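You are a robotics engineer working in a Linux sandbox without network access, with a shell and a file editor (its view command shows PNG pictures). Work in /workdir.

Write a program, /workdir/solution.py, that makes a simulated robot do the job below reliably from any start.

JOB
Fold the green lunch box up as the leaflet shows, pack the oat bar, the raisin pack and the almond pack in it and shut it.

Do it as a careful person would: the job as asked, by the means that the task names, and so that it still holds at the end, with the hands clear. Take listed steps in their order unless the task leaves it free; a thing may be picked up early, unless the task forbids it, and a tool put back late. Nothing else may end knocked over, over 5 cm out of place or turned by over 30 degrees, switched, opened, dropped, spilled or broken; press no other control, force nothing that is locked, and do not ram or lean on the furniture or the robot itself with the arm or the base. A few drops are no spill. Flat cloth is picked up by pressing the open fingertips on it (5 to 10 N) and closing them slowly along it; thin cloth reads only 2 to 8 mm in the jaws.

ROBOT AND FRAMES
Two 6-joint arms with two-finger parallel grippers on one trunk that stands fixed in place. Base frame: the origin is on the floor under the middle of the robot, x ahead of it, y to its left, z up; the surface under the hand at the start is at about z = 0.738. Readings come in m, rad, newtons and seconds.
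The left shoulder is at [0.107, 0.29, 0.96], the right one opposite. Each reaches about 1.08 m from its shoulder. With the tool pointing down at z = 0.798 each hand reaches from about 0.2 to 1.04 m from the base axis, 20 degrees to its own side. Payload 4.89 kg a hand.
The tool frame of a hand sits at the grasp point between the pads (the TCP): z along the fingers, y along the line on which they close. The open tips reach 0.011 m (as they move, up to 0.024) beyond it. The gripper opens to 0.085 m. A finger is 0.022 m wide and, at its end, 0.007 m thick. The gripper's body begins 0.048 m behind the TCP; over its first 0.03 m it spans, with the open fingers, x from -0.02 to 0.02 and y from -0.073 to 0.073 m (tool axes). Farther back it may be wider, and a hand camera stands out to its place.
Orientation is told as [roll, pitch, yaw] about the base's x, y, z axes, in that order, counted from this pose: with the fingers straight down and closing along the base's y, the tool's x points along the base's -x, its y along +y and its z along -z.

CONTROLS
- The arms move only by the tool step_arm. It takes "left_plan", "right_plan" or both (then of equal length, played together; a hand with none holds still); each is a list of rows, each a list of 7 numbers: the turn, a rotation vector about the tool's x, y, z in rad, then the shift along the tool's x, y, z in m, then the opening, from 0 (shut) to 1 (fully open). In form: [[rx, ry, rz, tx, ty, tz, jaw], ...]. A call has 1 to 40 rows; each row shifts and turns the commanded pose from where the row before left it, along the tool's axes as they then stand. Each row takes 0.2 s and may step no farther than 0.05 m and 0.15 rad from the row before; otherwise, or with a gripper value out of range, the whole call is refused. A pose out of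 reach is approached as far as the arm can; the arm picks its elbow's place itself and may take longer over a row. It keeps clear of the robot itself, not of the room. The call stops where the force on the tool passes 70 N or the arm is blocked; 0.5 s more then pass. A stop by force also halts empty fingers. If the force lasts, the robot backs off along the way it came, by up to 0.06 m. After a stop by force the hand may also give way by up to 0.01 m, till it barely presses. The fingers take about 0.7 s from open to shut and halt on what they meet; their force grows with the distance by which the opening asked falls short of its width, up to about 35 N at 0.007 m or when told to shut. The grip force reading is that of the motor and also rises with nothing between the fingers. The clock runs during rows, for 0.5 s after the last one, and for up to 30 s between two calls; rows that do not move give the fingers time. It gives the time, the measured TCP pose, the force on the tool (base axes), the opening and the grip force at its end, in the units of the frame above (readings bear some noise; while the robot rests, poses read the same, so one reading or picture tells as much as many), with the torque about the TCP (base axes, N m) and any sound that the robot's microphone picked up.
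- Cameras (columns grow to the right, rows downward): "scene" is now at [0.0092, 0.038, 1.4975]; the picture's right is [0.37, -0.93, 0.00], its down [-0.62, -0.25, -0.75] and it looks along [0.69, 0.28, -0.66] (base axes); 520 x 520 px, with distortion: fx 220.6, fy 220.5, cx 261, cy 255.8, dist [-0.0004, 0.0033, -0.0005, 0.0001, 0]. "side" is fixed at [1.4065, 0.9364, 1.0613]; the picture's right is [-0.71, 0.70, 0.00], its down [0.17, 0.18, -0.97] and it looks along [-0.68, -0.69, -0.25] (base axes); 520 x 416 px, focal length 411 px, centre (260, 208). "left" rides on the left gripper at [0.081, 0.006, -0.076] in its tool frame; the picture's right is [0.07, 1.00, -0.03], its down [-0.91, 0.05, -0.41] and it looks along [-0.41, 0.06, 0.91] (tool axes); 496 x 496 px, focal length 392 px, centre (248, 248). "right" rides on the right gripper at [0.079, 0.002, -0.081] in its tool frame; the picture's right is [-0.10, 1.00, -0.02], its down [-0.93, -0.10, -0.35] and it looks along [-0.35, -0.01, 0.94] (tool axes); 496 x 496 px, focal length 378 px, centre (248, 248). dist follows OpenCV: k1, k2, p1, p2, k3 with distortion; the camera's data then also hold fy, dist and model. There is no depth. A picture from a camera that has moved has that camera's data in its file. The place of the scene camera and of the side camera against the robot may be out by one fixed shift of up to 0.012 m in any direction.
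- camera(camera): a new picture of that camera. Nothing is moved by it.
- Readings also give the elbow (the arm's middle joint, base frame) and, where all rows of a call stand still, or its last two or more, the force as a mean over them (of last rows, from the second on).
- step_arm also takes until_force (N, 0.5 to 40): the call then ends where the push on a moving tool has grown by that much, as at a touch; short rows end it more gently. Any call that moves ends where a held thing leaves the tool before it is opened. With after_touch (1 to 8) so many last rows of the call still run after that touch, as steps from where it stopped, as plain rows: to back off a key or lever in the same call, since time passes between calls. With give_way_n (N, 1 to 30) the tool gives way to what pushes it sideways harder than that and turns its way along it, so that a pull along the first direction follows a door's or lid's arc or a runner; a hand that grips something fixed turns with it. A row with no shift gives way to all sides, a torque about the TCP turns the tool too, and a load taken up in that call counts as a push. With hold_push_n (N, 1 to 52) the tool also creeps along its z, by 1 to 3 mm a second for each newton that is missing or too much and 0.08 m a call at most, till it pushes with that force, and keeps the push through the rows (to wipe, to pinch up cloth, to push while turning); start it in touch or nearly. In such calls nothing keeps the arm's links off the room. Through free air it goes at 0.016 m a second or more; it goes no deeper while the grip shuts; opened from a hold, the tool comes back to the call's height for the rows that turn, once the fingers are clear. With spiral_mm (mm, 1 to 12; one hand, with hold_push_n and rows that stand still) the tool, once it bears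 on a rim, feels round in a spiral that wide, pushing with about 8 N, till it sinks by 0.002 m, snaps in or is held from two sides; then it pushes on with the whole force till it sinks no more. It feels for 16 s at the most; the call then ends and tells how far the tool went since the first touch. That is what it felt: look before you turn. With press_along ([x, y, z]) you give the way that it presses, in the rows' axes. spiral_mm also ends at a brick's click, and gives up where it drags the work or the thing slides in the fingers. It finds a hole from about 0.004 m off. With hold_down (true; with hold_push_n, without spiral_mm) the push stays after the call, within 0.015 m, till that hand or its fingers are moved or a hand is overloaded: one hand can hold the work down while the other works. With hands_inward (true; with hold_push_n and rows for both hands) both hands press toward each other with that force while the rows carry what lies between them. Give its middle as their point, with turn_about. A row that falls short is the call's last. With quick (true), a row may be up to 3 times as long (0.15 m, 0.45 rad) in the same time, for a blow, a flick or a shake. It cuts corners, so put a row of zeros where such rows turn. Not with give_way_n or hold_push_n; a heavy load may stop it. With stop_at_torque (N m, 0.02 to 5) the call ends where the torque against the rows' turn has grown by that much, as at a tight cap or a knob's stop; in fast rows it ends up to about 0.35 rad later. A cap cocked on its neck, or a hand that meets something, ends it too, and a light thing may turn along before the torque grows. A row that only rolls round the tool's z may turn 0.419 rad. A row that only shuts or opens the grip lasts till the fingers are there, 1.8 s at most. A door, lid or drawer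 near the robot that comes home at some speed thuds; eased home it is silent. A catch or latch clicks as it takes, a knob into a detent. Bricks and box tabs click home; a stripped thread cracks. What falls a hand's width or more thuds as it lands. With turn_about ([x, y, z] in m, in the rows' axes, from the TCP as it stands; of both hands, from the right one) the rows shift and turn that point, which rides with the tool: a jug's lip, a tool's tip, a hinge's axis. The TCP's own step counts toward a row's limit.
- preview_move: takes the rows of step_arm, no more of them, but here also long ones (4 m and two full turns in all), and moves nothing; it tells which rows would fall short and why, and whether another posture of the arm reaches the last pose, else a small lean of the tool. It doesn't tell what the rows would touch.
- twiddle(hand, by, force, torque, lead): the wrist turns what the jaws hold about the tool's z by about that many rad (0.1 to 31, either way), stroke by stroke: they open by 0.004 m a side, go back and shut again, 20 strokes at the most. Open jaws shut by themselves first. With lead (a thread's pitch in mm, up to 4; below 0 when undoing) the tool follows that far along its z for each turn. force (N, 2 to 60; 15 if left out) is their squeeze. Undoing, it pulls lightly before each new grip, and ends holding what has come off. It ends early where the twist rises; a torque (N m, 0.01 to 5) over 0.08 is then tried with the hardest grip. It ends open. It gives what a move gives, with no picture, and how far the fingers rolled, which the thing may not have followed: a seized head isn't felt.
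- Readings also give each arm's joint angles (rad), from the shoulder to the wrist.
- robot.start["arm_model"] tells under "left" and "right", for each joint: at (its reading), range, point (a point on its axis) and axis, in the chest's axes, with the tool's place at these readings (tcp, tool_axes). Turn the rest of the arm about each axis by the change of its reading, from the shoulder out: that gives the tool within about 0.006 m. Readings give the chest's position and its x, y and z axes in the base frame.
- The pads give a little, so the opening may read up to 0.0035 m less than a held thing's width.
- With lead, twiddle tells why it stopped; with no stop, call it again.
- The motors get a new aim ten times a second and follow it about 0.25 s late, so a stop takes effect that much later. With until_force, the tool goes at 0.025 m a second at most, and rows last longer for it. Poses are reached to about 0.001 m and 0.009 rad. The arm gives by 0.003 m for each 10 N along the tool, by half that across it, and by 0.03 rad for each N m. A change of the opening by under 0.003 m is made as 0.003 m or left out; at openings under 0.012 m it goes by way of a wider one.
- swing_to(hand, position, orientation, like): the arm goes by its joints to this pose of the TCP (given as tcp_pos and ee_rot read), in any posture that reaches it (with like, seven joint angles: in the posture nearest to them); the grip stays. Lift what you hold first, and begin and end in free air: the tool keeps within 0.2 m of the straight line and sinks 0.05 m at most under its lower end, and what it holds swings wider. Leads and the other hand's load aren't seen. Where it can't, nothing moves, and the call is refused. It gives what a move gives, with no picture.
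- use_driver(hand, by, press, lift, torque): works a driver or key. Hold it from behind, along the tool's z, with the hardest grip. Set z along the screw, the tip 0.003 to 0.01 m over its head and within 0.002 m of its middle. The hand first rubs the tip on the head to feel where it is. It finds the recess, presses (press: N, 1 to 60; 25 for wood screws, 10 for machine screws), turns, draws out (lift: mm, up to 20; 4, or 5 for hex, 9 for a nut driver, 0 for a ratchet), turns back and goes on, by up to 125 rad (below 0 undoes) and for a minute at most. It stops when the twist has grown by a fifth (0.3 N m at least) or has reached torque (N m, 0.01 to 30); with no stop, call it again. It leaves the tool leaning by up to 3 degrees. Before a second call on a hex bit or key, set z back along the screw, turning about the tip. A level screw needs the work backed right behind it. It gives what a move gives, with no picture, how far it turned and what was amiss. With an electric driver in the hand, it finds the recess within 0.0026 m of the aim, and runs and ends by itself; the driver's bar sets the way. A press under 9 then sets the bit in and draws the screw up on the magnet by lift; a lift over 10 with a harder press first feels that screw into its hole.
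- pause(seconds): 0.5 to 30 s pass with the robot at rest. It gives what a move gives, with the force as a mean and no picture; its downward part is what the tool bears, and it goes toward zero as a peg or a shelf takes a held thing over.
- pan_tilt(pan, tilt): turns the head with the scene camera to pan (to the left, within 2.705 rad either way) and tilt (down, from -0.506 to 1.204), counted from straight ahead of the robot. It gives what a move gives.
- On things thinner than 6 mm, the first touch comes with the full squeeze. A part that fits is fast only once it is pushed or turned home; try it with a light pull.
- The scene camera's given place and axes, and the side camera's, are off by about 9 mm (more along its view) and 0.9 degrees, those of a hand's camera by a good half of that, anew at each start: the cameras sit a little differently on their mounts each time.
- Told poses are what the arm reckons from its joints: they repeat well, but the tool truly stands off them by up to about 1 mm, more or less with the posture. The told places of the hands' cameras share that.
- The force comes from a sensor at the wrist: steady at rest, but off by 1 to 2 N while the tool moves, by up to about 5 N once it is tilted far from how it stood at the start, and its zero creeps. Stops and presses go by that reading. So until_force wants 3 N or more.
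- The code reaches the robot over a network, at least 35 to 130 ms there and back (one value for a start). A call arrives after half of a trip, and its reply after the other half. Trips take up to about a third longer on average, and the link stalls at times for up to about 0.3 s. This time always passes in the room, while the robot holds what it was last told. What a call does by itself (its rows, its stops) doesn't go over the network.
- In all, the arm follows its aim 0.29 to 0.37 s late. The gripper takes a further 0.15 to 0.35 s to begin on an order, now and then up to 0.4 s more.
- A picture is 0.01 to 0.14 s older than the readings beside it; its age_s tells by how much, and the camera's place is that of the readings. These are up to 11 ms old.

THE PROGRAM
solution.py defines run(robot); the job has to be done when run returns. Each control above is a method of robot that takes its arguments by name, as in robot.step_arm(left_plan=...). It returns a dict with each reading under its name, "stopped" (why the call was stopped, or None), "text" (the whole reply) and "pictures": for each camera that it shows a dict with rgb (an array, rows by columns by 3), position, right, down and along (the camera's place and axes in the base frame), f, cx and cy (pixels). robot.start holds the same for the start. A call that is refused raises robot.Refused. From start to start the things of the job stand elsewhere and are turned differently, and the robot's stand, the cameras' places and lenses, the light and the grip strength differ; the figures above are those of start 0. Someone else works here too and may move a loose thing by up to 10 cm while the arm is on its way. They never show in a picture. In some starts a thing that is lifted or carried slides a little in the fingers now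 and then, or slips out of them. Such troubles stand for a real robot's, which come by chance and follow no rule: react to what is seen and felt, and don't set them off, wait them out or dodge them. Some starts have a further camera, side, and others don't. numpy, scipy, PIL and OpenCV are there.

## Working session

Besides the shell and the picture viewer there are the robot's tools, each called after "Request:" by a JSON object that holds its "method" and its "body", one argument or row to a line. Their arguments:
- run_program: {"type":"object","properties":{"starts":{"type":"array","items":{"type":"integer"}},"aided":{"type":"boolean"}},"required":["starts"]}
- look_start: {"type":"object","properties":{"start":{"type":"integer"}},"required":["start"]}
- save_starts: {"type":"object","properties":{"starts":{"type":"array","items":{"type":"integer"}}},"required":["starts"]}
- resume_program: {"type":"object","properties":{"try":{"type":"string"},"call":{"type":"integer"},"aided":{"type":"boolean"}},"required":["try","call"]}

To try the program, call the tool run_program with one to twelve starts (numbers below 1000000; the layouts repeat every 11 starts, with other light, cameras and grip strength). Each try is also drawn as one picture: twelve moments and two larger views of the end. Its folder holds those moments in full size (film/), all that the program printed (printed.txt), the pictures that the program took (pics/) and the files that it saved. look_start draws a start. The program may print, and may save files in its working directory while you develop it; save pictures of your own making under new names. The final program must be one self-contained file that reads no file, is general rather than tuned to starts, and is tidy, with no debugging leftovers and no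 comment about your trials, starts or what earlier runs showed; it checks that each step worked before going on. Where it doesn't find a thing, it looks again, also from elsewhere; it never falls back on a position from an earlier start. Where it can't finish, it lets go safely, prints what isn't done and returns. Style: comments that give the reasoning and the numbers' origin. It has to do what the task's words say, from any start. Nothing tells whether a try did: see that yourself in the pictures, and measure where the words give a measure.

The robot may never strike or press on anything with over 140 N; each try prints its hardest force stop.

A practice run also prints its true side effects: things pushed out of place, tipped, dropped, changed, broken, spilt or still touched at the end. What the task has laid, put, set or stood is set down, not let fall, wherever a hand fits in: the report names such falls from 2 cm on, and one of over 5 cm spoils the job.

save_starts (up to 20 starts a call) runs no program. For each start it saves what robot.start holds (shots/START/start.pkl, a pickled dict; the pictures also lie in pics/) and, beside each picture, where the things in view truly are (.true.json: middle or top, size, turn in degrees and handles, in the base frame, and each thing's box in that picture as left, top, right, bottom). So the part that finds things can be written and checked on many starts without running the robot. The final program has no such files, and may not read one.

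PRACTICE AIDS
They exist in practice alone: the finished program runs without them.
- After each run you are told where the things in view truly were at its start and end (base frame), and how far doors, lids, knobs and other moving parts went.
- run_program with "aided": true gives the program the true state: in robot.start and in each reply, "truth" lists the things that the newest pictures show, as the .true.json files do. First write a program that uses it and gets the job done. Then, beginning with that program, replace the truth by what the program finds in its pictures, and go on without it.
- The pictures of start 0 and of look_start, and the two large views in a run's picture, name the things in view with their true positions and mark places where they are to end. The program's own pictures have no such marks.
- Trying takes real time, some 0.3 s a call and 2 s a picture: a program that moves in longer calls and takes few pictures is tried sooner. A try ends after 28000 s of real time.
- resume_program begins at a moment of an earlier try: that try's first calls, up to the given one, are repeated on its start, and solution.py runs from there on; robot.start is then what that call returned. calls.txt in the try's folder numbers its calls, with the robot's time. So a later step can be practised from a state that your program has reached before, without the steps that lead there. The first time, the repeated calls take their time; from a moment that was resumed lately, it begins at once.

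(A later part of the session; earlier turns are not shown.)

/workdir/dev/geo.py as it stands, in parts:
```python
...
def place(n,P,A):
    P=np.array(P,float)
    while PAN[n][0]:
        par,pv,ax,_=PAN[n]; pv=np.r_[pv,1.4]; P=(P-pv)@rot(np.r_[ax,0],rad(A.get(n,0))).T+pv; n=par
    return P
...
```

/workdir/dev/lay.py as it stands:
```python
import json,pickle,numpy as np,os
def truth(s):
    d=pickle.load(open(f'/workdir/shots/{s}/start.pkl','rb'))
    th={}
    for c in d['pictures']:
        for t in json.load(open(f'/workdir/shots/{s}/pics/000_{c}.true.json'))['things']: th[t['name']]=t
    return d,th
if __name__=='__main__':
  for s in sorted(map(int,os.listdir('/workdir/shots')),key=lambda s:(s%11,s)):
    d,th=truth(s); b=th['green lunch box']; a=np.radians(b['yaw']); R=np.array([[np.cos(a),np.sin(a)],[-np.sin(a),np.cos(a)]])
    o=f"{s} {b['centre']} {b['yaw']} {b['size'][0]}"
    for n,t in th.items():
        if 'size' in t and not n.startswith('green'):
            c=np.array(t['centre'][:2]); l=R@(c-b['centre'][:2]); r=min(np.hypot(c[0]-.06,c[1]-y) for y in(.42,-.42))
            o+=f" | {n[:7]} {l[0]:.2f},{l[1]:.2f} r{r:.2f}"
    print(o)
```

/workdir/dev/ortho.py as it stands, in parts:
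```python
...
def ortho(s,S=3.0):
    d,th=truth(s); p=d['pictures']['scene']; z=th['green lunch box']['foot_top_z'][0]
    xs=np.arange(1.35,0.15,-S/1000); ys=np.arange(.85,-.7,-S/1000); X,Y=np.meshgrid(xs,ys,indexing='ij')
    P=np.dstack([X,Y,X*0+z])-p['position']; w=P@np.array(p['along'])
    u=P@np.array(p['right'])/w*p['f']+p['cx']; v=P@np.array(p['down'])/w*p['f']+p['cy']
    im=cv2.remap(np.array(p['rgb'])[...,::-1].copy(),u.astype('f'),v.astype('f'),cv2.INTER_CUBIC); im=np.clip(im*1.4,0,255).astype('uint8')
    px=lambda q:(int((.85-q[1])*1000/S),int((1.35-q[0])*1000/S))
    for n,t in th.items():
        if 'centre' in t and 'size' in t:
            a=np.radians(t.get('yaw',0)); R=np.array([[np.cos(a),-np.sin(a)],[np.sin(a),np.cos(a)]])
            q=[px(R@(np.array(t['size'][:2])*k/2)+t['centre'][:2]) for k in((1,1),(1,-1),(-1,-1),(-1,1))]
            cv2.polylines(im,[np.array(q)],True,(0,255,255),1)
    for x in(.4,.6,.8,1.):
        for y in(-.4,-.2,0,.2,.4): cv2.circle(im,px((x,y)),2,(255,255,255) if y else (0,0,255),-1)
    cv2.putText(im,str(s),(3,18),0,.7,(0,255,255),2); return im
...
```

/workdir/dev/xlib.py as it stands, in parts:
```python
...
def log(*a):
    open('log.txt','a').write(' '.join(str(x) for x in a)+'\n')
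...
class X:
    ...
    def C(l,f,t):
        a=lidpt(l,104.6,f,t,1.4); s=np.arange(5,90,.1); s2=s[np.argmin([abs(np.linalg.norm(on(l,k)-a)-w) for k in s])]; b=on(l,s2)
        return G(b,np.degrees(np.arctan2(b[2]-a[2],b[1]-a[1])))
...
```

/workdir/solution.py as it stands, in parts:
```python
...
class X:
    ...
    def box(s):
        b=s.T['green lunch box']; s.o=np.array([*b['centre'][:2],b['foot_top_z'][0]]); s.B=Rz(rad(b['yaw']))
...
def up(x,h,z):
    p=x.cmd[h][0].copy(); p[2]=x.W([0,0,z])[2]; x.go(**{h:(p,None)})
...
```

View /tmp/m.png

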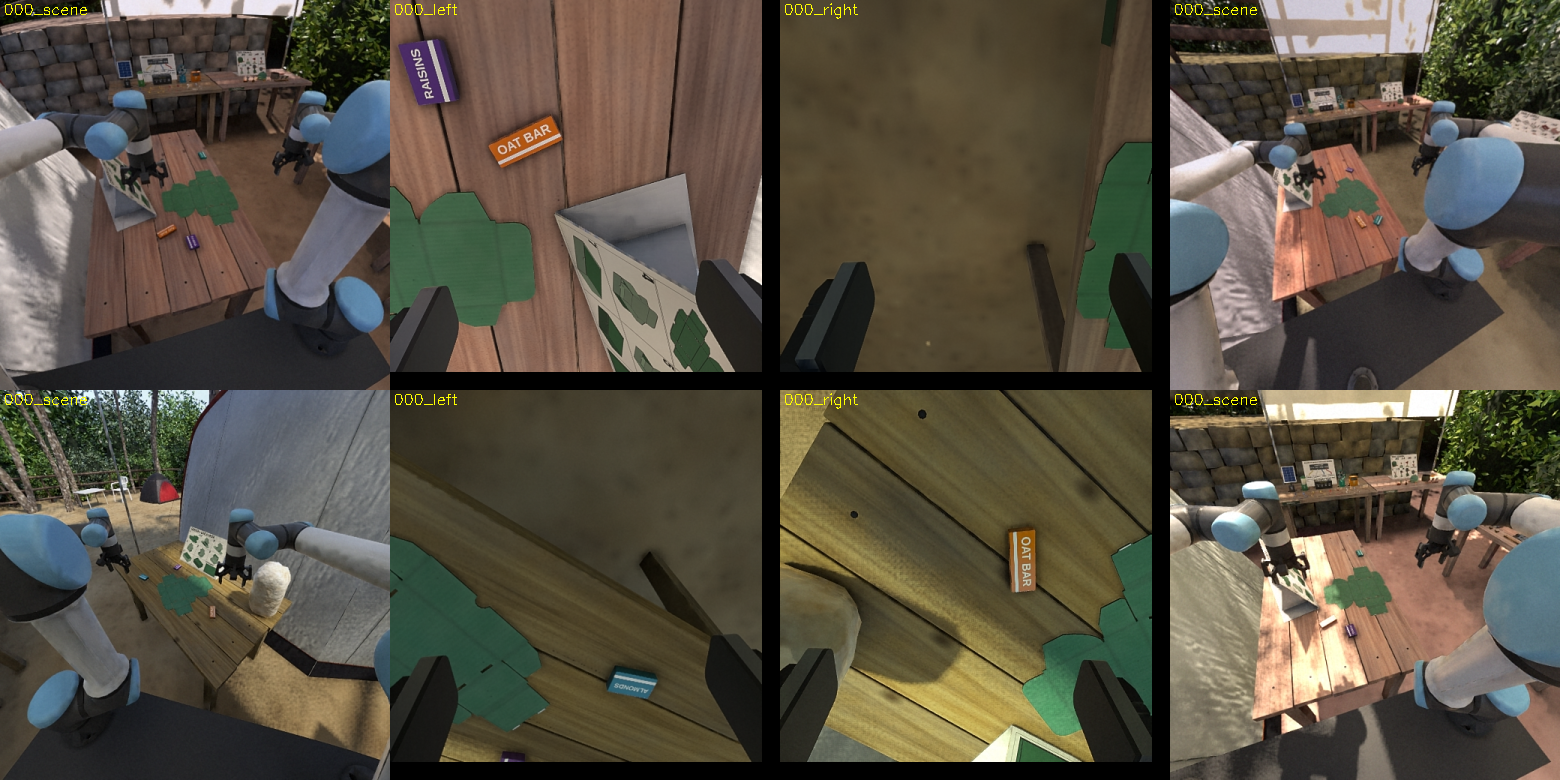

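```bash
mkdir -p /workdir/src && cd /workdir/src && cat > 10_base.py <<'E'
"""Fold the green lunch box, pack the three snacks in it and shut it.

Plan
  1. Survey the table with the hand cameras and choose a place where both arms reach round the box.
  2. Park the snacks that lie in the way and slide the flat blank to that place.
  3. Fold in the leaflet's order: front and back wall, four ears, side walls, inner walls rolled in till their
     tabs click, lid wings and tuck flap. The card weighs less than its creases resist, so one hand always
     holds it while the other folds.
  4. Lay the snacks in, tuck the lid in and press it home.
After every step both hand cameras look, and a model of the blank is fitted to their pictures. That tells where
the box now stands and how far each crease is folded, so a step that fell short is done again.

Lengths are in mm, angles in degrees and forces in N, except where the robot is called. The box frame has its
origin on the table under the middle of the box's floor, y toward the lid and z up.
"""
from collections import namedtuple

import cv2
import numpy as np
from scipy.optimize import least_squares
from scipy.spatial.transform import Rotation

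LEFT, RIGHT = -1, 1          # a hand goes by the sign of the box's x on its side
FRONT, BACK = -1, 1          # likewise the two long walls, by the sign of y
HANDS = {LEFT: "left", RIGHT: "right"}
X, Y, Z = np.eye(3)


class Setback(Exception):
    """A move or a check went wrong; the hands may still be on the work."""


# ---------------------------------------------------------------- geometry

def unit(v):
    return np.asarray(v, float) / np.linalg.norm(v)


def turn(axis, angle):
    return cv2.Rodrigues(np.radians(angle) * np.asarray(axis, float))[0]


def tilt(toward, angle):
    """The upright, leant by an angle toward a level direction."""
    return unit(toward) * np.sin(np.radians(angle)) + Z * np.cos(np.radians(angle))


def axes(z, x):
    """Axes with this z, and with x as near to the given one as can be."""
    y = unit(np.cross(z, x))
    return np.column_stack([np.cross(y, unit(z)), y, unit(z)])


def span(*keys, by):
    """Numbers or rows that run through the keys in steps no longer than `by`."""
    values = [np.asarray(keys[0], float)]
    for key in keys[1:]:
        count = max(1, int(np.ceil(np.abs(key - values[-1]).max() / by)))
        values += list(np.linspace(values[-1], key, count + 1)[1:])
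    return values


class Frame:
    """A place p and axes R. As the pose of a hand it also has the jaws' opening (None: as it is)."""

    def __init__(self, p=(0, 0, 0), R=np.eye(3), jaw=None):
        self.p, self.R, self.jaw = np.array(p, float), R, jaw

    def __call__(self, points):
        return np.asarray(points) @ self.R.T + self.p

    def __matmul__(self, other):
        return Frame(self(other.p), self.R @ other.R, other.jaw)

    def inverse(self):
        return Frame(-self.p @ self.R, self.R.T)

    def moved(self, shift):
        return Frame(self.p + shift, self.R, self.jaw)

    def back(self, distance):
        return self.moved(-distance * self.R[:, 2])

    def above(self, height):
        return self.moved(Z * max(0, height - self.p[2]))

    def opened(self, jaw):
        return Frame(self.p, self.R, jaw)

    @property
    def yaw(self):
        return np.degrees(np.arctan2(self.R[1, 0], self.R[0, 0]))


# ---------------------------------------------------------------- the blank

CARD = 2.8          # thickness; the creases lie in the card's middle plane
Panel = namedtuple("Panel", "parent out crease outline")


def blank_panels():
    """The die cut, measured in close pictures of the flat blank. Each panel hangs on its parent by a crease that
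    lies `crease` from the origin in the direction `out`, and folds upward."""
    def whole(half):
        return half + [(-x, y) for x, y in half[::-1]]

    panels = {
        "floor": Panel(None, None, None, whole([(90.7, -54), (90.7, 54)])),
        ("wall", FRONT): Panel("floor", -Y, 54, whole([(87.6, -54), (87.6, -108.5), (11, -108.5), (6, -99)])),
        ("wall", BACK): Panel("floor", Y, 54, whole([(87.6, 54), (87.6, 109)])),
        "lid": Panel(("wall", BACK), Y, 109, whole([(79.8, 109), (79.8, 213.6)])),
        "flap": Panel("lid", Y, 213.6, whole([(75, 213.6), (75, 246), (70, 257), (58, 263)]))}
    ear = [(87.6, 57), (135, 57), (138, 63), (138, 91), (113, 106), (87.6, 107)]
    wing = [(79.8, 111), (101, 121), (110, 131), (123, 150), (125.5, 158), (125.5, 190), (79.8, 207)]
    for side in HANDS:
        def add(name, parent, outline):
            panels[name] = Panel(parent, side * X, outline[0][0], [(side * x, y) for x, y in outline])

        for end in (FRONT, BACK):
            add(("ear", side, end), ("wall", end), [(x, end * y) for x, y in ear])
        add(("outer", side), "floor", [(90.7, -55.5), (146, -55.5), (146, 55.5), (90.7, 55.5)])
        add(("rim", side), ("outer", side), [(146, -52), (152.5, -52), (152.5, 52), (146, 52)])
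        add(("inner", side), ("rim", side), [(152.5, -51.5), (206.5, -48), (206.5, 48), (152.5, 51.5)])
        add(("wing", side), "lid", wing)
    return panels


PANELS = blank_panels()


def folded(angles):
    """For each panel, the frame that takes its points on the flat blank to where these folds put them."""
    frames = {"floor": Frame()}
    for name, panel in PANELS.items():
        if panel.parent:
            pivot = panel.out * panel.crease + Z * CARD / 2
            R = turn([panel.out[1], -panel.out[0], 0], angles.get(name, 0))
            frames[name] = frames[panel.parent] @ Frame(pivot - R @ pivot, R)
    return frames


def corners(name, z=CARD):
    return np.array([(x, y, z) for x, y in PANELS[name].outline])


E
cat > 20_arms.py <<'E'
# ---------------------------------------------------------------- the arms

OPEN = 85.0


def tip_length(jaw):
    """How far the fingertips stand beyond the TCP: they swing on 57.5 mm links, from 11 open to 24 shut."""
    return np.sqrt(57.5 ** 2 - (jaw / 2 - 5.6) ** 2) - 33.1


def tip(point, up=Z, camera=-Y, jaw=0, finger=(0, 0, 0), edge=0):
    """The pose that has the fingertips at a point, the wrist toward `up` and the camera toward `camera`. With
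    `finger`, the point is on the pad of the finger on that side; `edge` shifts it across the pad."""
    R = axes(-np.asarray(up, float), camera)
    return Frame(point - R @ [edge, np.sign(R[:, 1] @ finger) * jaw / 2, tip_length(jaw)], R, jaw)


class Arms:
    """Turns lists of poses in the base frame into the rows of step_arm."""

    def __init__(self, robot):
        self.robot, self.reply, self.clicks = robot, robot.pause(seconds=0.5), 0
        self.aim = {hand: self.pose(hand).opened(min(OPEN, self.width(hand))) for hand in HANDS}

    def read(self, hand, what):
        return np.array(self.reply[f"{HANDS[hand]}_{what}"])

    def pose(self, hand):
        R = Rotation.from_euler("xyz", self.read(hand, "ee_rot")).as_matrix()
        return Frame(1000 * self.read(hand, "tcp_pos"), R @ np.diag([-1, 1, -1]))

    def width(self, hand):
        return 1000 * float(self.read(hand, "gripper_width"))

    def resync(self, hand):
        """After a stop or a press the robot counts its rows from where the hand really is."""
        self.aim[hand] = self.pose(hand).opened(self.aim[hand].jaw)

    def wait(self, seconds):
        while seconds >= 0.5:
            self.reply = self.robot.pause(seconds=float(min(seconds, 30)))
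            seconds -= 30

    def move(self, hand, poses, step=30, **options):
        """Go through the poses. Returns whether a touch asked for by until_force ended the move."""
        way, last = [], self.aim[hand]
        for pose in poses:
            spin = Rotation.from_matrix(last.R.T @ pose.R).as_rotvec(degrees=True)
            count = int(max(np.linalg.norm(pose.p - last.p) / step, np.linalg.norm(spin) / 8)) + 1
            jaw = last.jaw if pose.jaw is None else pose.jaw
            way += [Frame(last.p + (pose.p - last.p) * part, last.R @ turn(spin, part), jaw)
                    for part in np.arange(1, count + 1) / count]
            last = way[-1]
        repeats = 0
        while way:
            batch, rows = way[:40], []
            for pose in batch:
                row = self.aim[hand].inverse() @ pose
                rows.append(np.r_[Rotation.from_matrix(row.R).as_rotvec(), row.p / 1000, pose.jaw / OPEN].tolist())
                self.aim[hand] = pose
            self.reply = self.robot.step_arm(**{HANDS[hand] + "_plan": rows}, **options)
            text, stopped = self.reply["text"], self.reply["stopped"]
            self.clicks += text.count("click")
            if not stopped and "out of reach" not in text:
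                way = way[40:]
                continue
            self.resync(hand)
            if "held thing left" in text and repeats < 6:
                # Also told when card slides off a finger, as it is meant to: carry on from that row.
                way = way[int(text.split("stopped in row ")[1].split()[0].strip(":")) - 1:]
                repeats += 1
            elif stopped and "until_force" in options:
                return True
            else:
                raise Setback(f"the {HANDS[hand]} hand stopped: {stopped or 'out of reach'}")
        return False

    def touch(self, hand, pose, force=3):
        """Creep toward a pose; gives the pose of the touch, or None if nothing was met."""
        return self.aim[hand] if self.move(hand, [pose], step=2, until_force=force) else None

    def press(self, hand, force, poses=None):
        """Bear straight down with this force, and go on doing so after the call."""
        self.move(hand, poses or [self.aim[hand]] * 6, step=10, hold_push_n=force, hold_down=True,
                  press_along=(-self.aim[hand].R[2]).tolist())

    def ease(self, hand):
        """End a press. The arm has given by up to 20 mm, so the aim is known again only after rising by more."""
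        self.resync(hand)
        self.move(hand, [self.aim[hand].moved(22 * Z)] * 2, step=12)
        self.resync(hand)


E
cat > /workdir/dev/survey_exp.py <<'E'
import pickle
def run(robot):
    A=Arms(robot); out=[]
    def cf(p): return Frame(1000*np.array(p['position']),np.column_stack([p['right'],p['down'],p['along']]))
    mount={h:A.pose(h).inverse()@cf(robot.start['pictures'][n]) for h,n in HANDS.items()}
    for m in mount.values(): m.R=Rotation.from_matrix(m.R).as_matrix()
    z=738; rest=lambda h:tip([420,-h*350,z+400],Z,-X,OPEN)
    def view(h,eye,tgt,side=-X):
        eye=np.array(eye,float); A.move(h,[(Frame(eye,axes(tgt-eye,np.cross(-side,tgt-eye)))@mount[h].inverse()).opened(OPEN)]*3,step=45)
        r=robot.camera(camera=HANDS[h]); out.append((h,r['pictures'][HANDS[h]],r.get('truth')))
    for h in HANDS: A.move(h,[A.aim[h].above(z+400),rest(h)],step=45)
    for h in HANDS:
        for x,y in((470,330),(390,240),(480,160),(400,70)): view(h,[x,-h*y,z+540],np.array([x+120,-h*y,z]))
        A.move(h,[rest(h)],step=45)
    pickle.dump(out,open('survey.pkl','wb'))
E
cat > /workdir/dev/mk.sh <<'E'
#!/bin/bash
# solution = src/*.py + given dev files
cat /workdir/src/*.py "$@" > /workdir/solution.py
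E
/workdir/dev/mk.sh /workdir/dev/survey_exp.py
```

```text
(no output)
```

Request:
{"method": "run_program", "body": {
  "starts": [1,8,14,26,9],
  "aided": true
}}

```text
start 1: the program ran to its end; ended at 25 s after 21 calls; force stops 0; side effects: none; picture: runs/034_start1/film.png
truly, at the start (base frame, m): green lunch box middle [0.736, 0.367, 0.738], turned -155.0 degrees; oat bar middle [0.895, 0.695, 0.744], turned 116.0 degrees; green lunch box inside top [0.737, 0.363, 0.739], turned -155.0 degrees; raisin pack middle [0.98, 0.481, 0.745], turned -92.0 degrees; almond pack middle [0.448, 0.119, 0.744], turned 104.0 degrees; green lunch box right inner wall middle [0.572, 0.292, 0.738], turned to -0.0 degrees (shut 90.0, open 0.0); green lunch box right wall top middle [0.6, 0.304, 0.738], turned to -0.0 degrees (shut 90.0, open 0.0); green lunch box right back ear middle [0.668, 0.248, 0.738], turned to -0.0 degrees (shut 90.0, open 0.0); green lunch box right lid wing middle [0.713, 0.178, 0.738], turned to 0.0 degrees (shut 90.0, open 0.0); green lunch box right outer wall middle [0.628, 0.317, 0.738], turned to 0.0 degrees (shut 90.0, open 0.0); green lunch box right front ear middle [0.601, 0.393, 0.738], turned to 0.0 degrees (shut 90.0, open 0.0); green lunch box front wall middle [0.702, 0.44, 0.738], turned to -0.0 degrees (shut 90.0, open 0.0); green lunch box lid middle [0.803, 0.22, 0.738], turned to 0.0 degrees (shut 90.0, open 0.0)
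truly, at the end (base frame, m): green lunch box middle [0.736, 0.367, 0.738], turned -155.0 degrees; oat bar middle [0.895, 0.695, 0.744], turned 116.0 degrees; green lunch box inside top [0.737, 0.363, 0.739], turned -155.0 degrees; raisin pack middle [0.98, 0.481, 0.745], turned -92.0 degrees; almond pack middle [0.448, 0.119, 0.744], turned 104.0 degrees; green lunch box right inner wall middle [0.572, 0.292, 0.738], turned to -0.0 degrees (shut 90.0, open 0.0)
truly, parts that move: green lunch box right inner wall turns from 90 (shut) to 0 (open) degrees: -0 at the start, -0 to -0 on the way, -0 at the end; green lunch box right wall top turns from 90 (shut) to 0 (open) degrees: -0 at the start, -0 to -0 on the way, -0 at the end; green lunch box right back ear turns from 90 (shut) to 0 (open) degrees: -0 at the start, -0 to -0 on the way, -0 at the end; green lunch box right lid wing turns from 90 (shut) to 0 (open) degrees: 0 at the start, 0 to 0 on the way, 0 at the end; green lunch box right outer wall turns from 90 (shut) to 0 (open) degrees: 0 at the start, 0 to 0 on the way, 0 at the end; green lunch box right front ear turns from 90 (shut) to 0 (open) degrees: 0 at the start, 0 to 0 on the way, 0 at the end; green lunch box front wall turns from 90 (shut) to 0 (open) degrees: -0 at the start, -0 to -0 on the way, -0 at the end; green lunch box lid turns from 90 (shut) to 0 (open) degrees: 0 at the start, 0 to 0 on the way, 0 at the end

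start 8: the program ran to its end; ended at 25 s after 21 calls; force stops 0; side effects: none; picture: runs/034_start8/film.png
truly, at the start (base frame, m): green lunch box middle [0.769, 0.359, 0.732], turned -143.0 degrees; oat bar middle [0.643, 0.081, 0.738], turned 9.0 degrees; green lunch box inside top [0.771, 0.356, 0.734], turned -143.0 degrees; raisin pack middle [1.047, 0.438, 0.738], turned -19.0 degrees; almond pack middle [0.865, 0.653, 0.738], turned -110.0 degrees; bagged loaf middle [0.736, -0.21, 0.894], turned -115.0 degrees; green lunch box front wall middle [0.72, 0.425, 0.732], turned to -0.0 degrees (shut 90.0, open 0.0); green lunch box right front ear middle [0.632, 0.358, 0.732], turned to 0.0 degrees (shut 90.0, open 0.0); green lunch box left front ear middle [0.81, 0.49, 0.732], turned to 0.0 degrees (shut 90.0, open 0.0); green lunch box right inner wall middle [0.624, 0.252, 0.732], turned to -0.0 degrees (shut 90.0, open 0.0); green lunch box right outer wall middle [0.673, 0.289, 0.732], turned to 0.0 degrees (shut 90.0, open 0.0); green lunch box right wall top middle [0.649, 0.27, 0.732], turned to -0.0 degrees (shut 90.0, open 0.0); green lunch box right lid wing middle [0.785, 0.17, 0.732], turned to 0.0 degrees (shut 90.0, open 0.0); green lunch box right back ear middle [0.727, 0.229, 0.732], turned to -0.0 degrees (shut 90.0, open 0.0); green lunch box left outer wall middle [0.864, 0.43, 0.732], turned to 0.0 degrees (shut 90.0, open 0.0)
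truly, at the end (base frame, m): green lunch box middle [0.769, 0.359, 0.732], turned -143.0 degrees; oat bar middle [0.643, 0.081, 0.738], turned 9.0 degrees; green lunch box inside top [0.771, 0.356, 0.734], turned -143.0 degrees; raisin pack middle [1.047, 0.438, 0.738], turned -19.0 degrees; almond pack middle [0.865, 0.653, 0.738], turned -110.0 degrees; bagged loaf middle [0.736, -0.21, 0.894], turned -115.0 degrees
truly, parts that move: green lunch box front wall turns from 90 (shut) to 0 (open) degrees: -0 at the start, -0 to -0 on the way, -0 at the end; green lunch box right front ear turns from 90 (shut) to 0 (open) degrees: 0 at the start, 0 to 0 on the way, 0 at the end; green lunch box left front ear turns from 90 (shut) to 0 (open) degrees: 0 at the start, 0 to 0 on the way, 0 at the end; green lunch box right inner wall turns from 90 (shut) to 0 (open) degrees: -0 at the start, -0 to -0 on the way, -0 at the end; green lunch box right outer wall turns from 90 (shut) to 0 (open) degrees: 0 at the start, 0 to 0 on the way, 0 at the end; green lunch box right wall top turns from 90 (shut) to 0 (open) degrees: -0 at the start, -0 to -0 on the way, -0 at the end; green lunch box right lid wing turns from 90 (shut) to 0 (open) degrees: 0 at the start, 0 to 0 on the way, 0 at the end; green lunch box right back ear turns from 90 (shut) to 0 (open) degrees: -0 at the start, -0 to -0 on the way, -0 at the end

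start 14: the program ran to its end; ended at 24 s after 21 calls; force stops 0; side effects: none; picture: runs/034_start14/film.png
truly, at the start (base frame, m): green lunch box middle [0.76, -0.322, 0.737], turned -3.0 degrees; oat bar middle [0.578, -0.046, 0.744], turned 111.0 degrees; green lunch box inside top [0.761, -0.318, 0.739], turned -3.0 degrees; raisin pack middle [0.494, -0.141, 0.744], turned -176.0 degrees; almond pack middle [1.115, -0.377, 0.744], turned 0.0 degrees; green lunch box left front ear middle [0.646, -0.397, 0.737], turned to 0.0 degrees (shut 90.0, open 0.0); green lunch box left inner wall middle [0.581, -0.313, 0.737], turned to -0.0 degrees (shut 90.0, open 0.0); green lunch box left wall top middle [0.611, -0.315, 0.737], turned to -0.0 degrees (shut 90.0, open 0.0); green lunch box left outer wall middle [0.642, -0.316, 0.737], turned to 0.0 degrees (shut 90.0, open 0.0); leaflet middle [0.868, 0.122, 0.868], turned 13.0 degrees; green lunch box left lid wing middle [0.669, -0.155, 0.737], turned to 0.0 degrees (shut 90.0, open 0.0); green lunch box tuck flap middle [0.772, -0.084, 0.737], turned to 0.0 degrees (shut 90.0, open 0.0); green lunch box front wall middle [0.757, -0.403, 0.737], turned to -0.0 degrees (shut 90.0, open 0.0); green lunch box left back ear middle [0.653, -0.236, 0.737], turned to 0.0 degrees (shut 90.0, open 0.0); green lunch box lid middle [0.768, -0.16, 0.737], turned to 0.0 degrees (shut 90.0, open 0.0)
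truly, at the end (base frame, m): green lunch box middle [0.76, -0.322, 0.737], turned -3.0 degrees; oat bar middle [0.578, -0.046, 0.744], turned 111.0 degrees; green lunch box inside top [0.761, -0.318, 0.739], turned -3.0 degrees; raisin pack middle [0.494, -0.141, 0.744], turned -176.0 degrees; almond pack middle [1.115, -0.377, 0.744], turned 0.0 degrees; green lunch box left inner wall middle [0.581, -0.313, 0.737], turned to -0.0 degrees (shut 90.0, open 0.0)
truly, parts that move: green lunch box left front ear turns from 90 (shut) to 0 (open) degrees: 0 at the start, 0 to 0 on the way, 0 at the end; green lunch box left inner wall turns from 90 (shut) to 0 (open) degrees: -0 at the start, -0 to -0 on the way, -0 at the end; green lunch box left wall top turns from 90 (shut) to 0 (open) degrees: -0 at the start, -0 to -0 on the way, -0 at the end; green lunch box left outer wall turns from 90 (shut) to 0 (open) degrees: 0 at the start, 0 to 0 on the way, 0 at the end; green lunch box left lid wing turns from 90 (shut) to 0 (open) degrees: 0 at the start, 0 to 0 on the way, 0 at the end; green lunch box tuck flap turns from 90 (shut) to 0 (open) degrees: 0 at the start, 0 to 0 on the way, 0 at the end; green lunch box front wall turns from 90 (shut) to 0 (open) degrees: -0 at the start, -0 to -0 on the way, -0 at the end; green lunch box left back ear turns from 90 (shut) to 0 (open) degrees: 0 at the start, 0 to 0 on the way, 0 at the end

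start 26: the program ran to its end; ended at 26 s after 21 calls; force stops 0; side effects: none; picture: runs/034_start26/film.png
truly, at the start (base frame, m): green lunch box middle [0.739, 0.381, 0.739], turned -141.0 degrees; oat bar middle [0.623, 0.13, 0.745], turned -39.0 degrees; green lunch box inside top [0.741, 0.378, 0.74], turned -141.0 degrees; raisin pack middle [1.096, 0.502, 0.746], turned 5.0 degrees; almond pack middle [0.843, 0.581, 0.745], turned 169.0 degrees; green lunch box right lid wing middle [0.764, 0.193, 0.739], turned to 0.0 degrees (shut 90.0, open 0.0); green lunch box right back ear middle [0.703, 0.249, 0.739], turned to -0.0 degrees (shut 90.0, open 0.0); green lunch box right inner wall middle [0.6, 0.268, 0.739], turned to -0.0 degrees (shut 90.0, open 0.0); green lunch box right wall top middle [0.623, 0.287, 0.739], turned to -0.0 degrees (shut 90.0, open 0.0); green lunch box right front ear middle [0.602, 0.373, 0.739], turned to 0.0 degrees (shut 90.0, open 0.0); green lunch box right outer wall middle [0.647, 0.306, 0.739], turned to 0.0 degrees (shut 90.0, open 0.0); gas cartridge middle [0.879, -0.204, 0.788], turned -83.0 degrees; green lunch box tuck flap middle [0.889, 0.197, 0.739], turned to 0.0 degrees (shut 90.0, open 0.0); green lunch box lid middle [0.841, 0.256, 0.739], turned to 0.0 degrees (shut 90.0, open 0.0); green lunch box front wall middle [0.687, 0.444, 0.739], turned to -0.0 degrees (shut 90.0, open 0.0); green lunch box back wall middle [0.79, 0.318, 0.739], turned to -0.0 degrees (shut 90.0, open 0.0)
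truly, at the end (base frame, m): green lunch box middle [0.739, 0.381, 0.739], turned -141.0 degrees; oat bar middle [0.623, 0.13, 0.745], turned -39.0 degrees; green lunch box inside top [0.741, 0.378, 0.74], turned -141.0 degrees; raisin pack middle [1.096, 0.502, 0.746], turned 5.0 degrees; almond pack middle [0.843, 0.581, 0.745], turned 169.0 degrees
truly, parts that move: green lunch box right lid wing turns from 90 (shut) to 0 (open) degrees: 0 at the start, 0 to 0 on the way, 0 at the end; green lunch box right back ear turns from 90 (shut) to 0 (open) degrees: -0 at the start, -0 to -0 on the way, -0 at the end; green lunch box right inner wall turns from 90 (shut) to 0 (open) degrees: -0 at the start, -0 to -0 on the way, -0 at the end; green lunch box right wall top turns from 90 (shut) to 0 (open) degrees: -0 at the start, -0 to -0 on the way, -0 at the end; green lunch box right front ear turns from 90 (shut) to 0 (open) degrees: 0 at the start, 0 to 0 on the way, 0 at the end; green lunch box right outer wall turns from 90 (shut) to 0 (open) degrees: 0 at the start, 0 to 0 on the way, 0 at the end; green lunch box tuck flap turns from 90 (shut) to 0 (open) degrees: 0 at the start, 0 to 0 on the way, 0 at the end; green lunch box lid turns from 90 (shut) to 0 (open) degrees: 0 at the start, 0 to 0 on the way, 0 at the end

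start 9: the program ran to its end; ended at 26 s after 21 calls; force stops 0; side effects: none; picture: runs/034_start9/film.png
truly, at the start (base frame, m): green lunch box middle [0.783, 0.165, 0.736], turned -157.0 degrees; oat bar middle [1.022, 0.145, 0.743], turned 20.0 degrees; green lunch box inside top [0.784, 0.162, 0.738], turned -157.0 degrees; raisin pack middle [0.553, 0.0, 0.742], turned 170.0 degrees; almond pack middle [1.034, 0.311, 0.743], turned -87.0 degrees; green lunch box right front ear middle [0.65, 0.197, 0.736], turned to 0.0 degrees (shut 90.0, open 0.0); green lunch box front wall middle [0.752, 0.24, 0.736], turned to -0.0 degrees (shut 90.0, open 0.0); green lunch box right outer wall middle [0.674, 0.12, 0.736], turned to 0.0 degrees (shut 90.0, open 0.0); green lunch box right wall top middle [0.645, 0.108, 0.736], turned to -0.0 degrees (shut 90.0, open 0.0); green lunch box right inner wall middle [0.617, 0.096, 0.736], turned to -0.0 degrees (shut 90.0, open 0.0); green lunch box left front ear middle [0.855, 0.282, 0.736], turned to 0.0 degrees (shut 90.0, open 0.0); green lunch box right lid wing middle [0.753, -0.023, 0.736], turned to 0.0 degrees (shut 90.0, open 0.0); green lunch box right back ear middle [0.711, 0.049, 0.736], turned to -0.0 degrees (shut 90.0, open 0.0); green lunch box left outer wall middle [0.892, 0.211, 0.736], turned to 0.0 degrees (shut 90.0, open 0.0); green lunch box back wall middle [0.814, 0.09, 0.736], turned to -0.0 degrees (shut 90.0, open 0.0); green lunch box left wall top middle [0.921, 0.223, 0.736], turned to -0.0 degrees (shut 90.0, open 0.0)
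truly, at the end (base frame, m): green lunch box middle [0.783, 0.165, 0.736], turned -157.0 degrees; oat bar middle [1.022, 0.145, 0.743], turned 20.0 degrees; green lunch box inside top [0.784, 0.162, 0.738], turned -157.0 degrees; raisin pack middle [0.553, 0.0, 0.742], turned 170.0 degrees; almond pack middle [1.034, 0.311, 0.743], turned -87.0 degrees
truly, parts that move: green lunch box right front ear turns from 90 (shut) to 0 (open) degrees: 0 at the start, 0 to 0 on the way, 0 at the end; green lunch box front wall turns from 90 (shut) to 0 (open) degrees: -0 at the start, -0 to -0 on the way, -0 at the end; green lunch box right outer wall turns from 90 (shut) to 0 (open) degrees: 0 at the start, 0 to 0 on the way, 0 at the end; green lunch box right wall top turns from 90 (shut) to 0 (open) degrees: -0 at the start, -0 to -0 on the way, -0 at the end; green lunch box right inner wall turns from 90 (shut) to 0 (open) degrees: -0 at the start, -0 to -0 on the way, -0 at the end; green lunch box left front ear turns from 90 (shut) to 0 (open) degrees: 0 at the start, 0 to 0 on the way, 0 at the end; green lunch box right lid wing turns from 90 (shut) to 0 (open) degrees: 0 at the start, 0 to 0 on the way, 0 at the end; green lunch box right back ear turns from 90 (shut) to 0 (open) degrees: -0 at the start, -0 to -0 on the way, -0 at the end
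```

```bash
cd /workdir && cat > /tmp/t1.py <<'E'
import pickle,sys
exec(open('/workdir/src/10_base.py').read())
rows=[]
for s in(1,8,14,26,9):
    D=pickle.load(open(f'/workdir/runs/034_start{s}/survey.pkl','rb'))
    if s==14:
        cv2.imwrite('/tmp/v.png',np.vstack([np.hstack([cv2.resize(np.array(d[1]['rgb'])[...,::-1],None,fx=.7,fy=.7,interpolation=cv2.INTER_AREA) for d in D[i:i+4]]) for i in(0,4)]))
    z={1:736.5,8:731,14:736,26:737.5,9:735}[s]; S=2
    G=np.dstack([*np.meshgrid(np.arange(1300,150,-S),np.arange(800,-800,-S),indexing='ij')]); G=np.dstack([G,G[...,0]*0+z]).astype('f')
    W=[];V=[];C=[]
    for h,p,_ in D:
        P=(G-1000*np.array(p['position']))@np.column_stack([p['right'],p['down'],p['along']]); uv=(P[...,:2]/P[...,2:]*p['f']+[p['cx']-.5,p['cy']-.5]).astype('f')
        c=cv2.remap(np.array(p['rgb']).astype('f'),uv,None,cv2.INTER_LINEAR,borderMode=cv2.BORDER_REPLICATE); C.append(c)
        g=np.log(c.mean(2)+10); v=((uv>2)&(uv<493)).all(2); t=cv2.GaussianBlur(g,(0,0),.8)-cv2.GaussianBlur(g,(0,0),3)
        t=t/np.sqrt(cv2.GaussianBlur(t*t,(0,0),3)+1e-5); W.append(t*v); V.append(v)
    B=lambda a:cv2.GaussianBlur(a,(0,0),7); N=[]
    for i,j in((0,1),(1,2),(2,3),(0,2),(1,3)):
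        for k in(0,4):
            a,b=W[i+k],W[j+k]; n=B(a*b)/np.sqrt(B(a*a)*B(b*b)+1e-3); N.append(np.where(V[i+k]&V[j+k],n,np.nan))
    N=np.array(N); mx=np.nan_to_num(np.nanmax(N,0)); me=np.nan_to_num(np.nanmean(N,0))
    col=np.nan_to_num(np.nanmedian([np.where(v[...,None],c,np.nan) for c,v in zip(C,V)],0))
    f=lambda a:cv2.applyColorMap((np.clip(a,0,1)*255).astype('uint8'),cv2.COLORMAP_JET)
    rows.append(cv2.resize(np.hstack([col[...,::-1].astype('uint8'),f(mx),f(me)]),None,fx=.55,fy=.55,interpolation=cv2.INTER_AREA))
cv2.imwrite('/tmp/o.png',np.vstack(rows))
E
python3 -W ignore /tmp/t1.py
```

```text
(no output)
```

View /tmp/o.png

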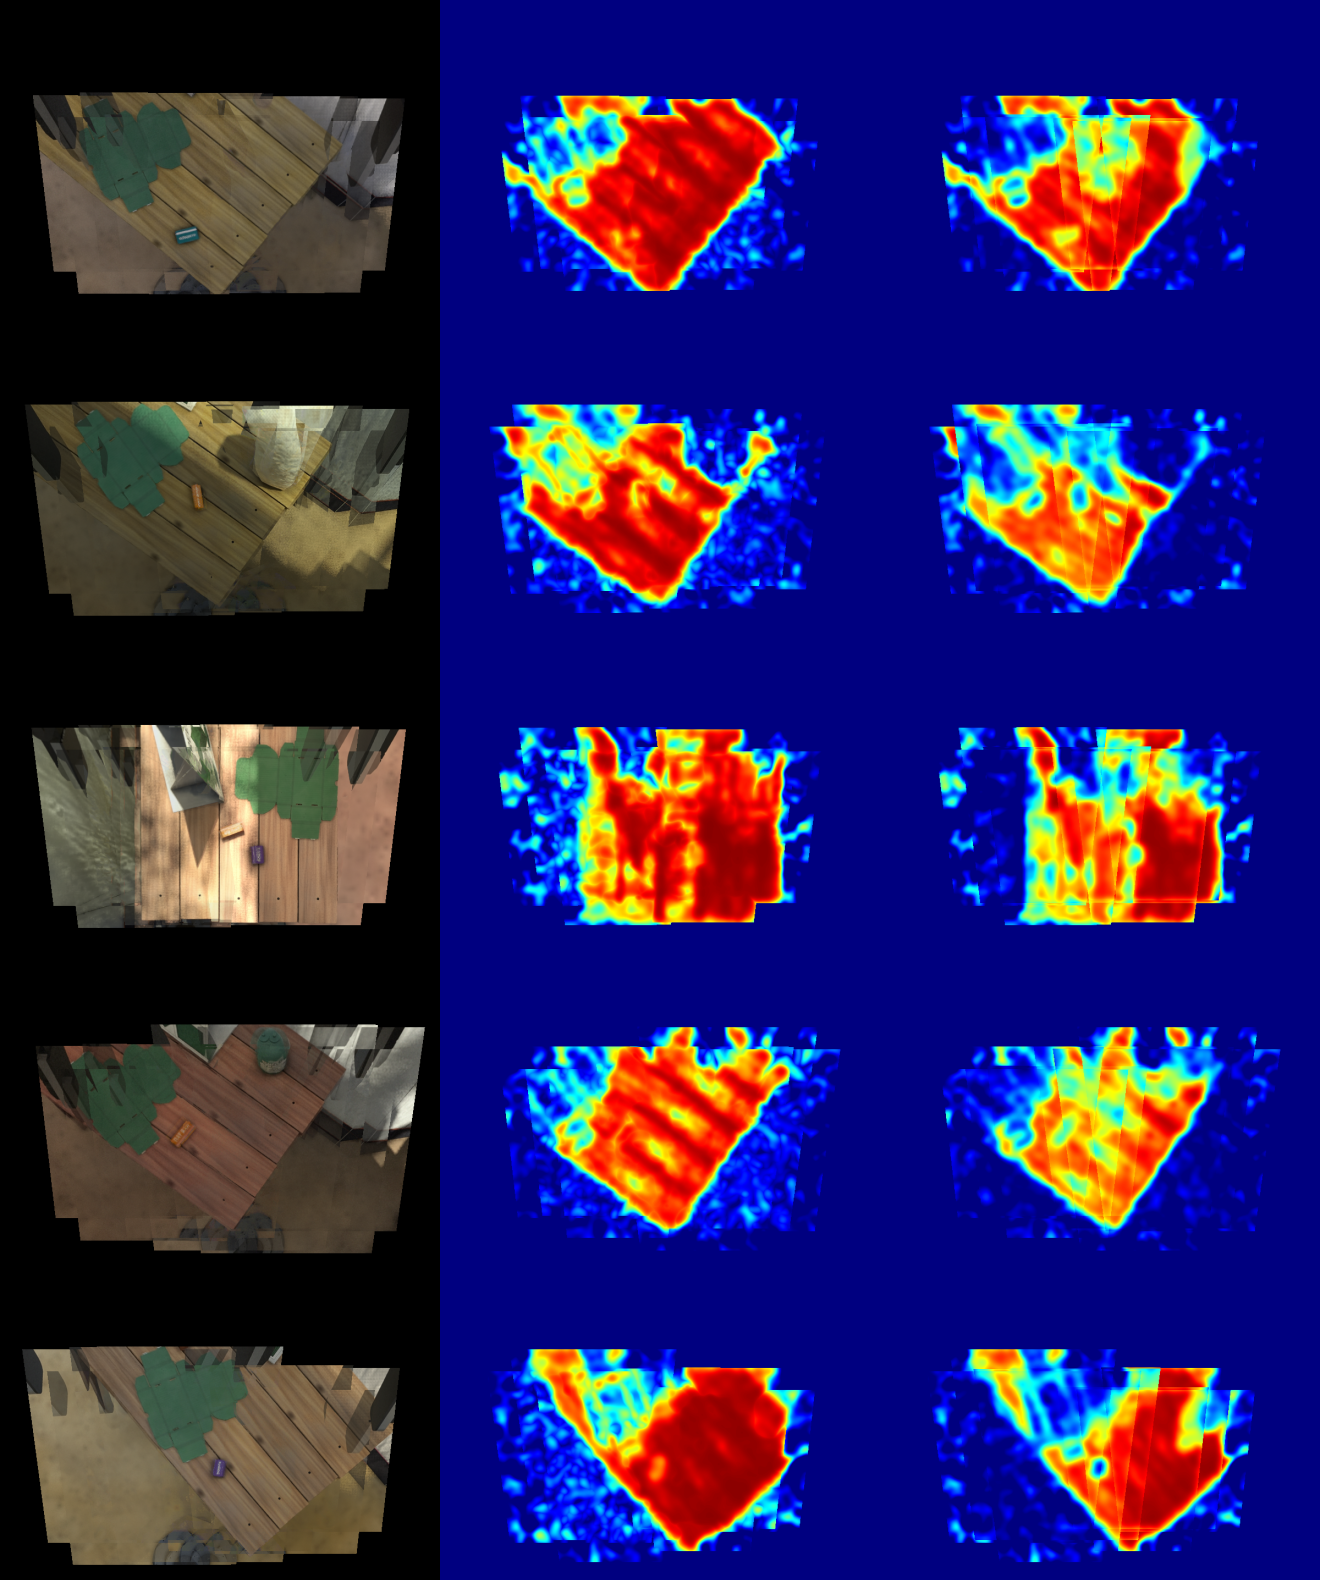

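View /tmp/v.png

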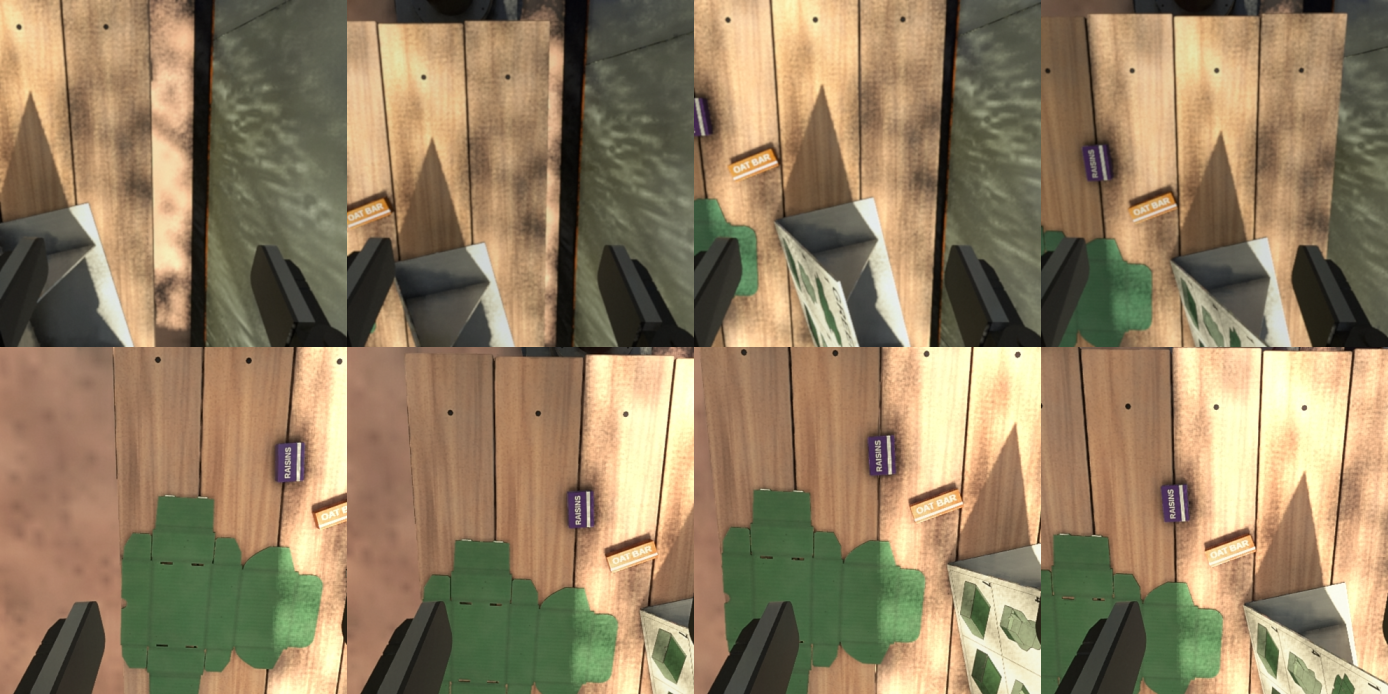

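Request:
{"method": "save_starts", "body": {
  "starts": [31,32,33,34,35,36,37,38,39,40,41,42,43,44,45,46,47,48,49,50]
}}

```text
shots/31: start.pkl, pics/000_scene.true.json, pics/000_right.true.json, pics/000_left.true.json, pics/000_side.true.json
shots/32: start.pkl, pics/000_scene.true.json, pics/000_right.true.json, pics/000_left.true.json, pics/000_side.true.json
shots/33: start.pkl, pics/000_scene.true.json, pics/000_right.true.json, pics/000_left.true.json, pics/000_side.true.json
shots/34: start.pkl, pics/000_scene.true.json, pics/000_right.true.json, pics/000_left.true.json, pics/000_side.true.json
shots/35: start.pkl, pics/000_scene.true.json, pics/000_right.true.json, pics/000_left.true.json, pics/000_side.true.json
shots/36: start.pkl, pics/000_scene.true.json, pics/000_right.true.json, pics/000_left.true.json, pics/000_side.true.json
shots/37: start.pkl, pics/000_scene.true.json, pics/000_right.true.json, pics/000_left.true.json, pics/000_side.true.json
shots/38: start.pkl, pics/000_scene.true.json, pics/000_right.true.json, pics/000_left.true.json, pics/000_side.true.json
shots/39: start.pkl, pics/000_scene.true.json, pics/000_right.true.json, pics/000_left.true.json, pics/000_side.true.json
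shots/40: start.pkl, pics/000_scene.true.json, pics/000_right.true.json, pics/000_left.true.json, pics/000_side.true.json
shots/41: start.pkl, pics/000_scene.true.json, pics/000_right.true.json, pics/000_left.true.json, pics/000_side.true.json
shots/42: start.pkl, pics/000_scene.true.json, pics/000_right.true.json, pics/000_left.true.json, pics/000_side.true.json
shots/43: start.pkl, pics/000_scene.true.json, pics/000_right.true.json, pics/000_left.true.json, pics/000_side.true.json
shots/44: start.pkl, pics/000_scene.true.json, pics/000_right.true.json, pics/000_left.true.json, pics/000_side.true.json
shots/45: start.pkl, pics/000_scene.true.json, pics/000_right.true.json, pics/000_left.true.json, pics/000_side.true.json
shots/46: start.pkl, pics/000_scene.true.json, pics/000_right.true.json, pics/000_left.true.json, pics/000_side.true.json
shots/47: start.pkl, pics/000_scene.true.json, pics/000_right.true.json, pics/000_left.true.json, pics/000_side.true.json
shots/48: start.pkl, pics/000_scene.true.json, pics/000_right.true.json, pics/000_left.true.json, pics/000_side.true.json
shots/49: start.pkl, pics/000_scene.true.json, pics/000_right.true.json, pics/000_left.true.json, pics/000_side.true.json
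shots/50: start.pkl, pics/000_scene.true.json, pics/000_right.true.json, pics/000_left.true.json, pics/000_side.true.json
```

Request:
{"method": "save_starts", "body": {
  "starts": [52,57,58,59,61,63,68,69,70,72,74,79,80,81,83,85,90,91,92,94]
}}

```text
shots/52: start.pkl, pics/000_scene.true.json, pics/000_right.true.json, pics/000_left.true.json, pics/000_side.true.json
shots/57: start.pkl, pics/000_scene.true.json, pics/000_right.true.json, pics/000_left.true.json, pics/000_side.true.json
shots/58: start.pkl, pics/000_scene.true.json, pics/000_right.true.json, pics/000_left.true.json, pics/000_side.true.json
shots/59: start.pkl, pics/000_scene.true.json, pics/000_right.true.json, pics/000_left.true.json, pics/000_side.true.json
shots/61: start.pkl, pics/000_scene.true.json, pics/000_right.true.json, pics/000_left.true.json, pics/000_side.true.json
shots/63: start.pkl, pics/000_scene.true.json, pics/000_right.true.json, pics/000_left.true.json, pics/000_side.true.json
shots/68: start.pkl, pics/000_scene.true.json, pics/000_right.true.json, pics/000_left.true.json, pics/000_side.true.json
shots/69: start.pkl, pics/000_scene.true.json, pics/000_right.true.json, pics/000_left.true.json, pics/000_side.true.json
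shots/70: start.pkl, pics/000_scene.true.json, pics/000_right.true.json, pics/000_left.true.json, pics/000_side.true.json
shots/72: start.pkl, pics/000_scene.true.json, pics/000_right.true.json, pics/000_left.true.json, pics/000_side.true.json
shots/74: start.pkl, pics/000_scene.true.json, pics/000_right.true.json, pics/000_left.true.json, pics/000_side.true.json
shots/79: start.pkl, pics/000_scene.true.json, pics/000_right.true.json, pics/000_left.true.json, pics/000_side.true.json
shots/80: start.pkl, pics/000_scene.true.json, pics/000_right.true.json, pics/000_left.true.json, pics/000_side.true.json
shots/81: start.pkl, pics/000_scene.true.json, pics/000_right.true.json, pics/000_left.true.json, pics/000_side.true.json
shots/83: start.pkl, pics/000_scene.true.json, pics/000_right.true.json, pics/000_left.true.json, pics/000_side.true.json
shots/85: start.pkl, pics/000_scene.true.json, pics/000_right.true.json, pics/000_left.true.json, pics/000_side.true.json
shots/90: start.pkl, pics/000_scene.true.json, pics/000_right.true.json, pics/000_left.true.json, pics/000_side.true.json
shots/91: start.pkl, pics/000_scene.true.json, pics/000_right.true.json, pics/000_left.true.json, pics/000_side.true.json
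shots/92: start.pkl, pics/000_scene.true.json, pics/000_right.true.json, pics/000_left.true.json, pics/000_side.true.json
shots/94: start.pkl, pics/000_scene.true.json, pics/000_right.true.json, pics/000_left.true.json, pics/000_side.true.json
```

```bash
cd /workdir; cat > /tmp/t2.py <<'E'
import sys; sys.path.insert(0,'/workdir/dev')
from lay import *
import cv2
tiles={'oat bar':[],'raisin pack':[],'almond pack':[],'green lunch box':[]}; sz={k:[] for k in tiles}; oth=set()
for s in sorted(map(int,os.listdir('/workdir/shots'))):
    d,th=truth(s)
    for n,t in th.items():
        if n in tiles: sz[n].append(t['size']+[t['tilt'],t['foot_top_z'][0]])
        elif 'size' in t and not n.startswith('green'): oth.add((n,s%11,tuple(t['centre'][:2]),tuple(t['size'])))
    for n in tiles:
        if n not in th: print(s,'no',n); continue
        for c in('left','right'):
            p=d['pictures'][c]; t=th[n]; a=np.radians(t['yaw']); u,v=np.meshgrid(np.arange(-60,60,1.3),np.arange(-36,36,1.3))
            G=np.dstack([u*np.cos(a)+v*np.sin(a),u*np.sin(a)-v*np.cos(a),u*0+7])/1000+t['centre']
            P=(G-p['position'])@np.column_stack([p['right'],p['down'],p['along']]); uv=(P[...,:2]/P[...,2:]*p['f']+248).astype('f')
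            if ((uv>0)&(uv<496)).all(2).mean()>.9: tiles[n].append(cv2.putText(cv2.remap(p['rgb'],uv,None,1)[...,::-1].copy(),str(s),(0,9),0,.35,(255,255,255)))
for n in sz: print(n,np.min(sz[n],0),np.max(sz[n],0),len(tiles[n]))
print(sorted(oth))
T=sum([tiles[n][:48] for n in list(tiles)[:3]],[])+tiles['green lunch box'][:24]
while len(T)%16:T.append(T[0]*0)
cv2.imwrite('/tmp/o.png',np.vstack([np.hstack(T[i:i+16]) for i in range(0,len(T),16)]))
E
python3 /tmp/t2.py
```

```text
oat bar [0.083 0.031 0.015 0.    0.731] [0.097 0.037 0.017 0.    0.747] 39
raisin pack [0.055 0.038 0.015 0.    0.731] [0.062 0.043 0.017 0.    0.747] 16
almond pack [0.065 0.039 0.015 0.    0.731] [0.076 0.045 0.017 0.    0.747] 32
green lunch box [0.181 0.108 0.003 0.    0.731] [0.181 0.108 0.003 0.    0.747] 53
[('bagged loaf', 8, (0.736, -0.21), (0.171, 0.156, 0.327)), ('gas cartridge', 4, (0.879, -0.204), (0.108, 0.108, 0.101)), ('leaflet', 2, (0.969, 0.084), (0.42, 0.193, 0.265)), ('leaflet', 3, (0.868, 0.122), (0.42, 0.193, 0.265))]
```

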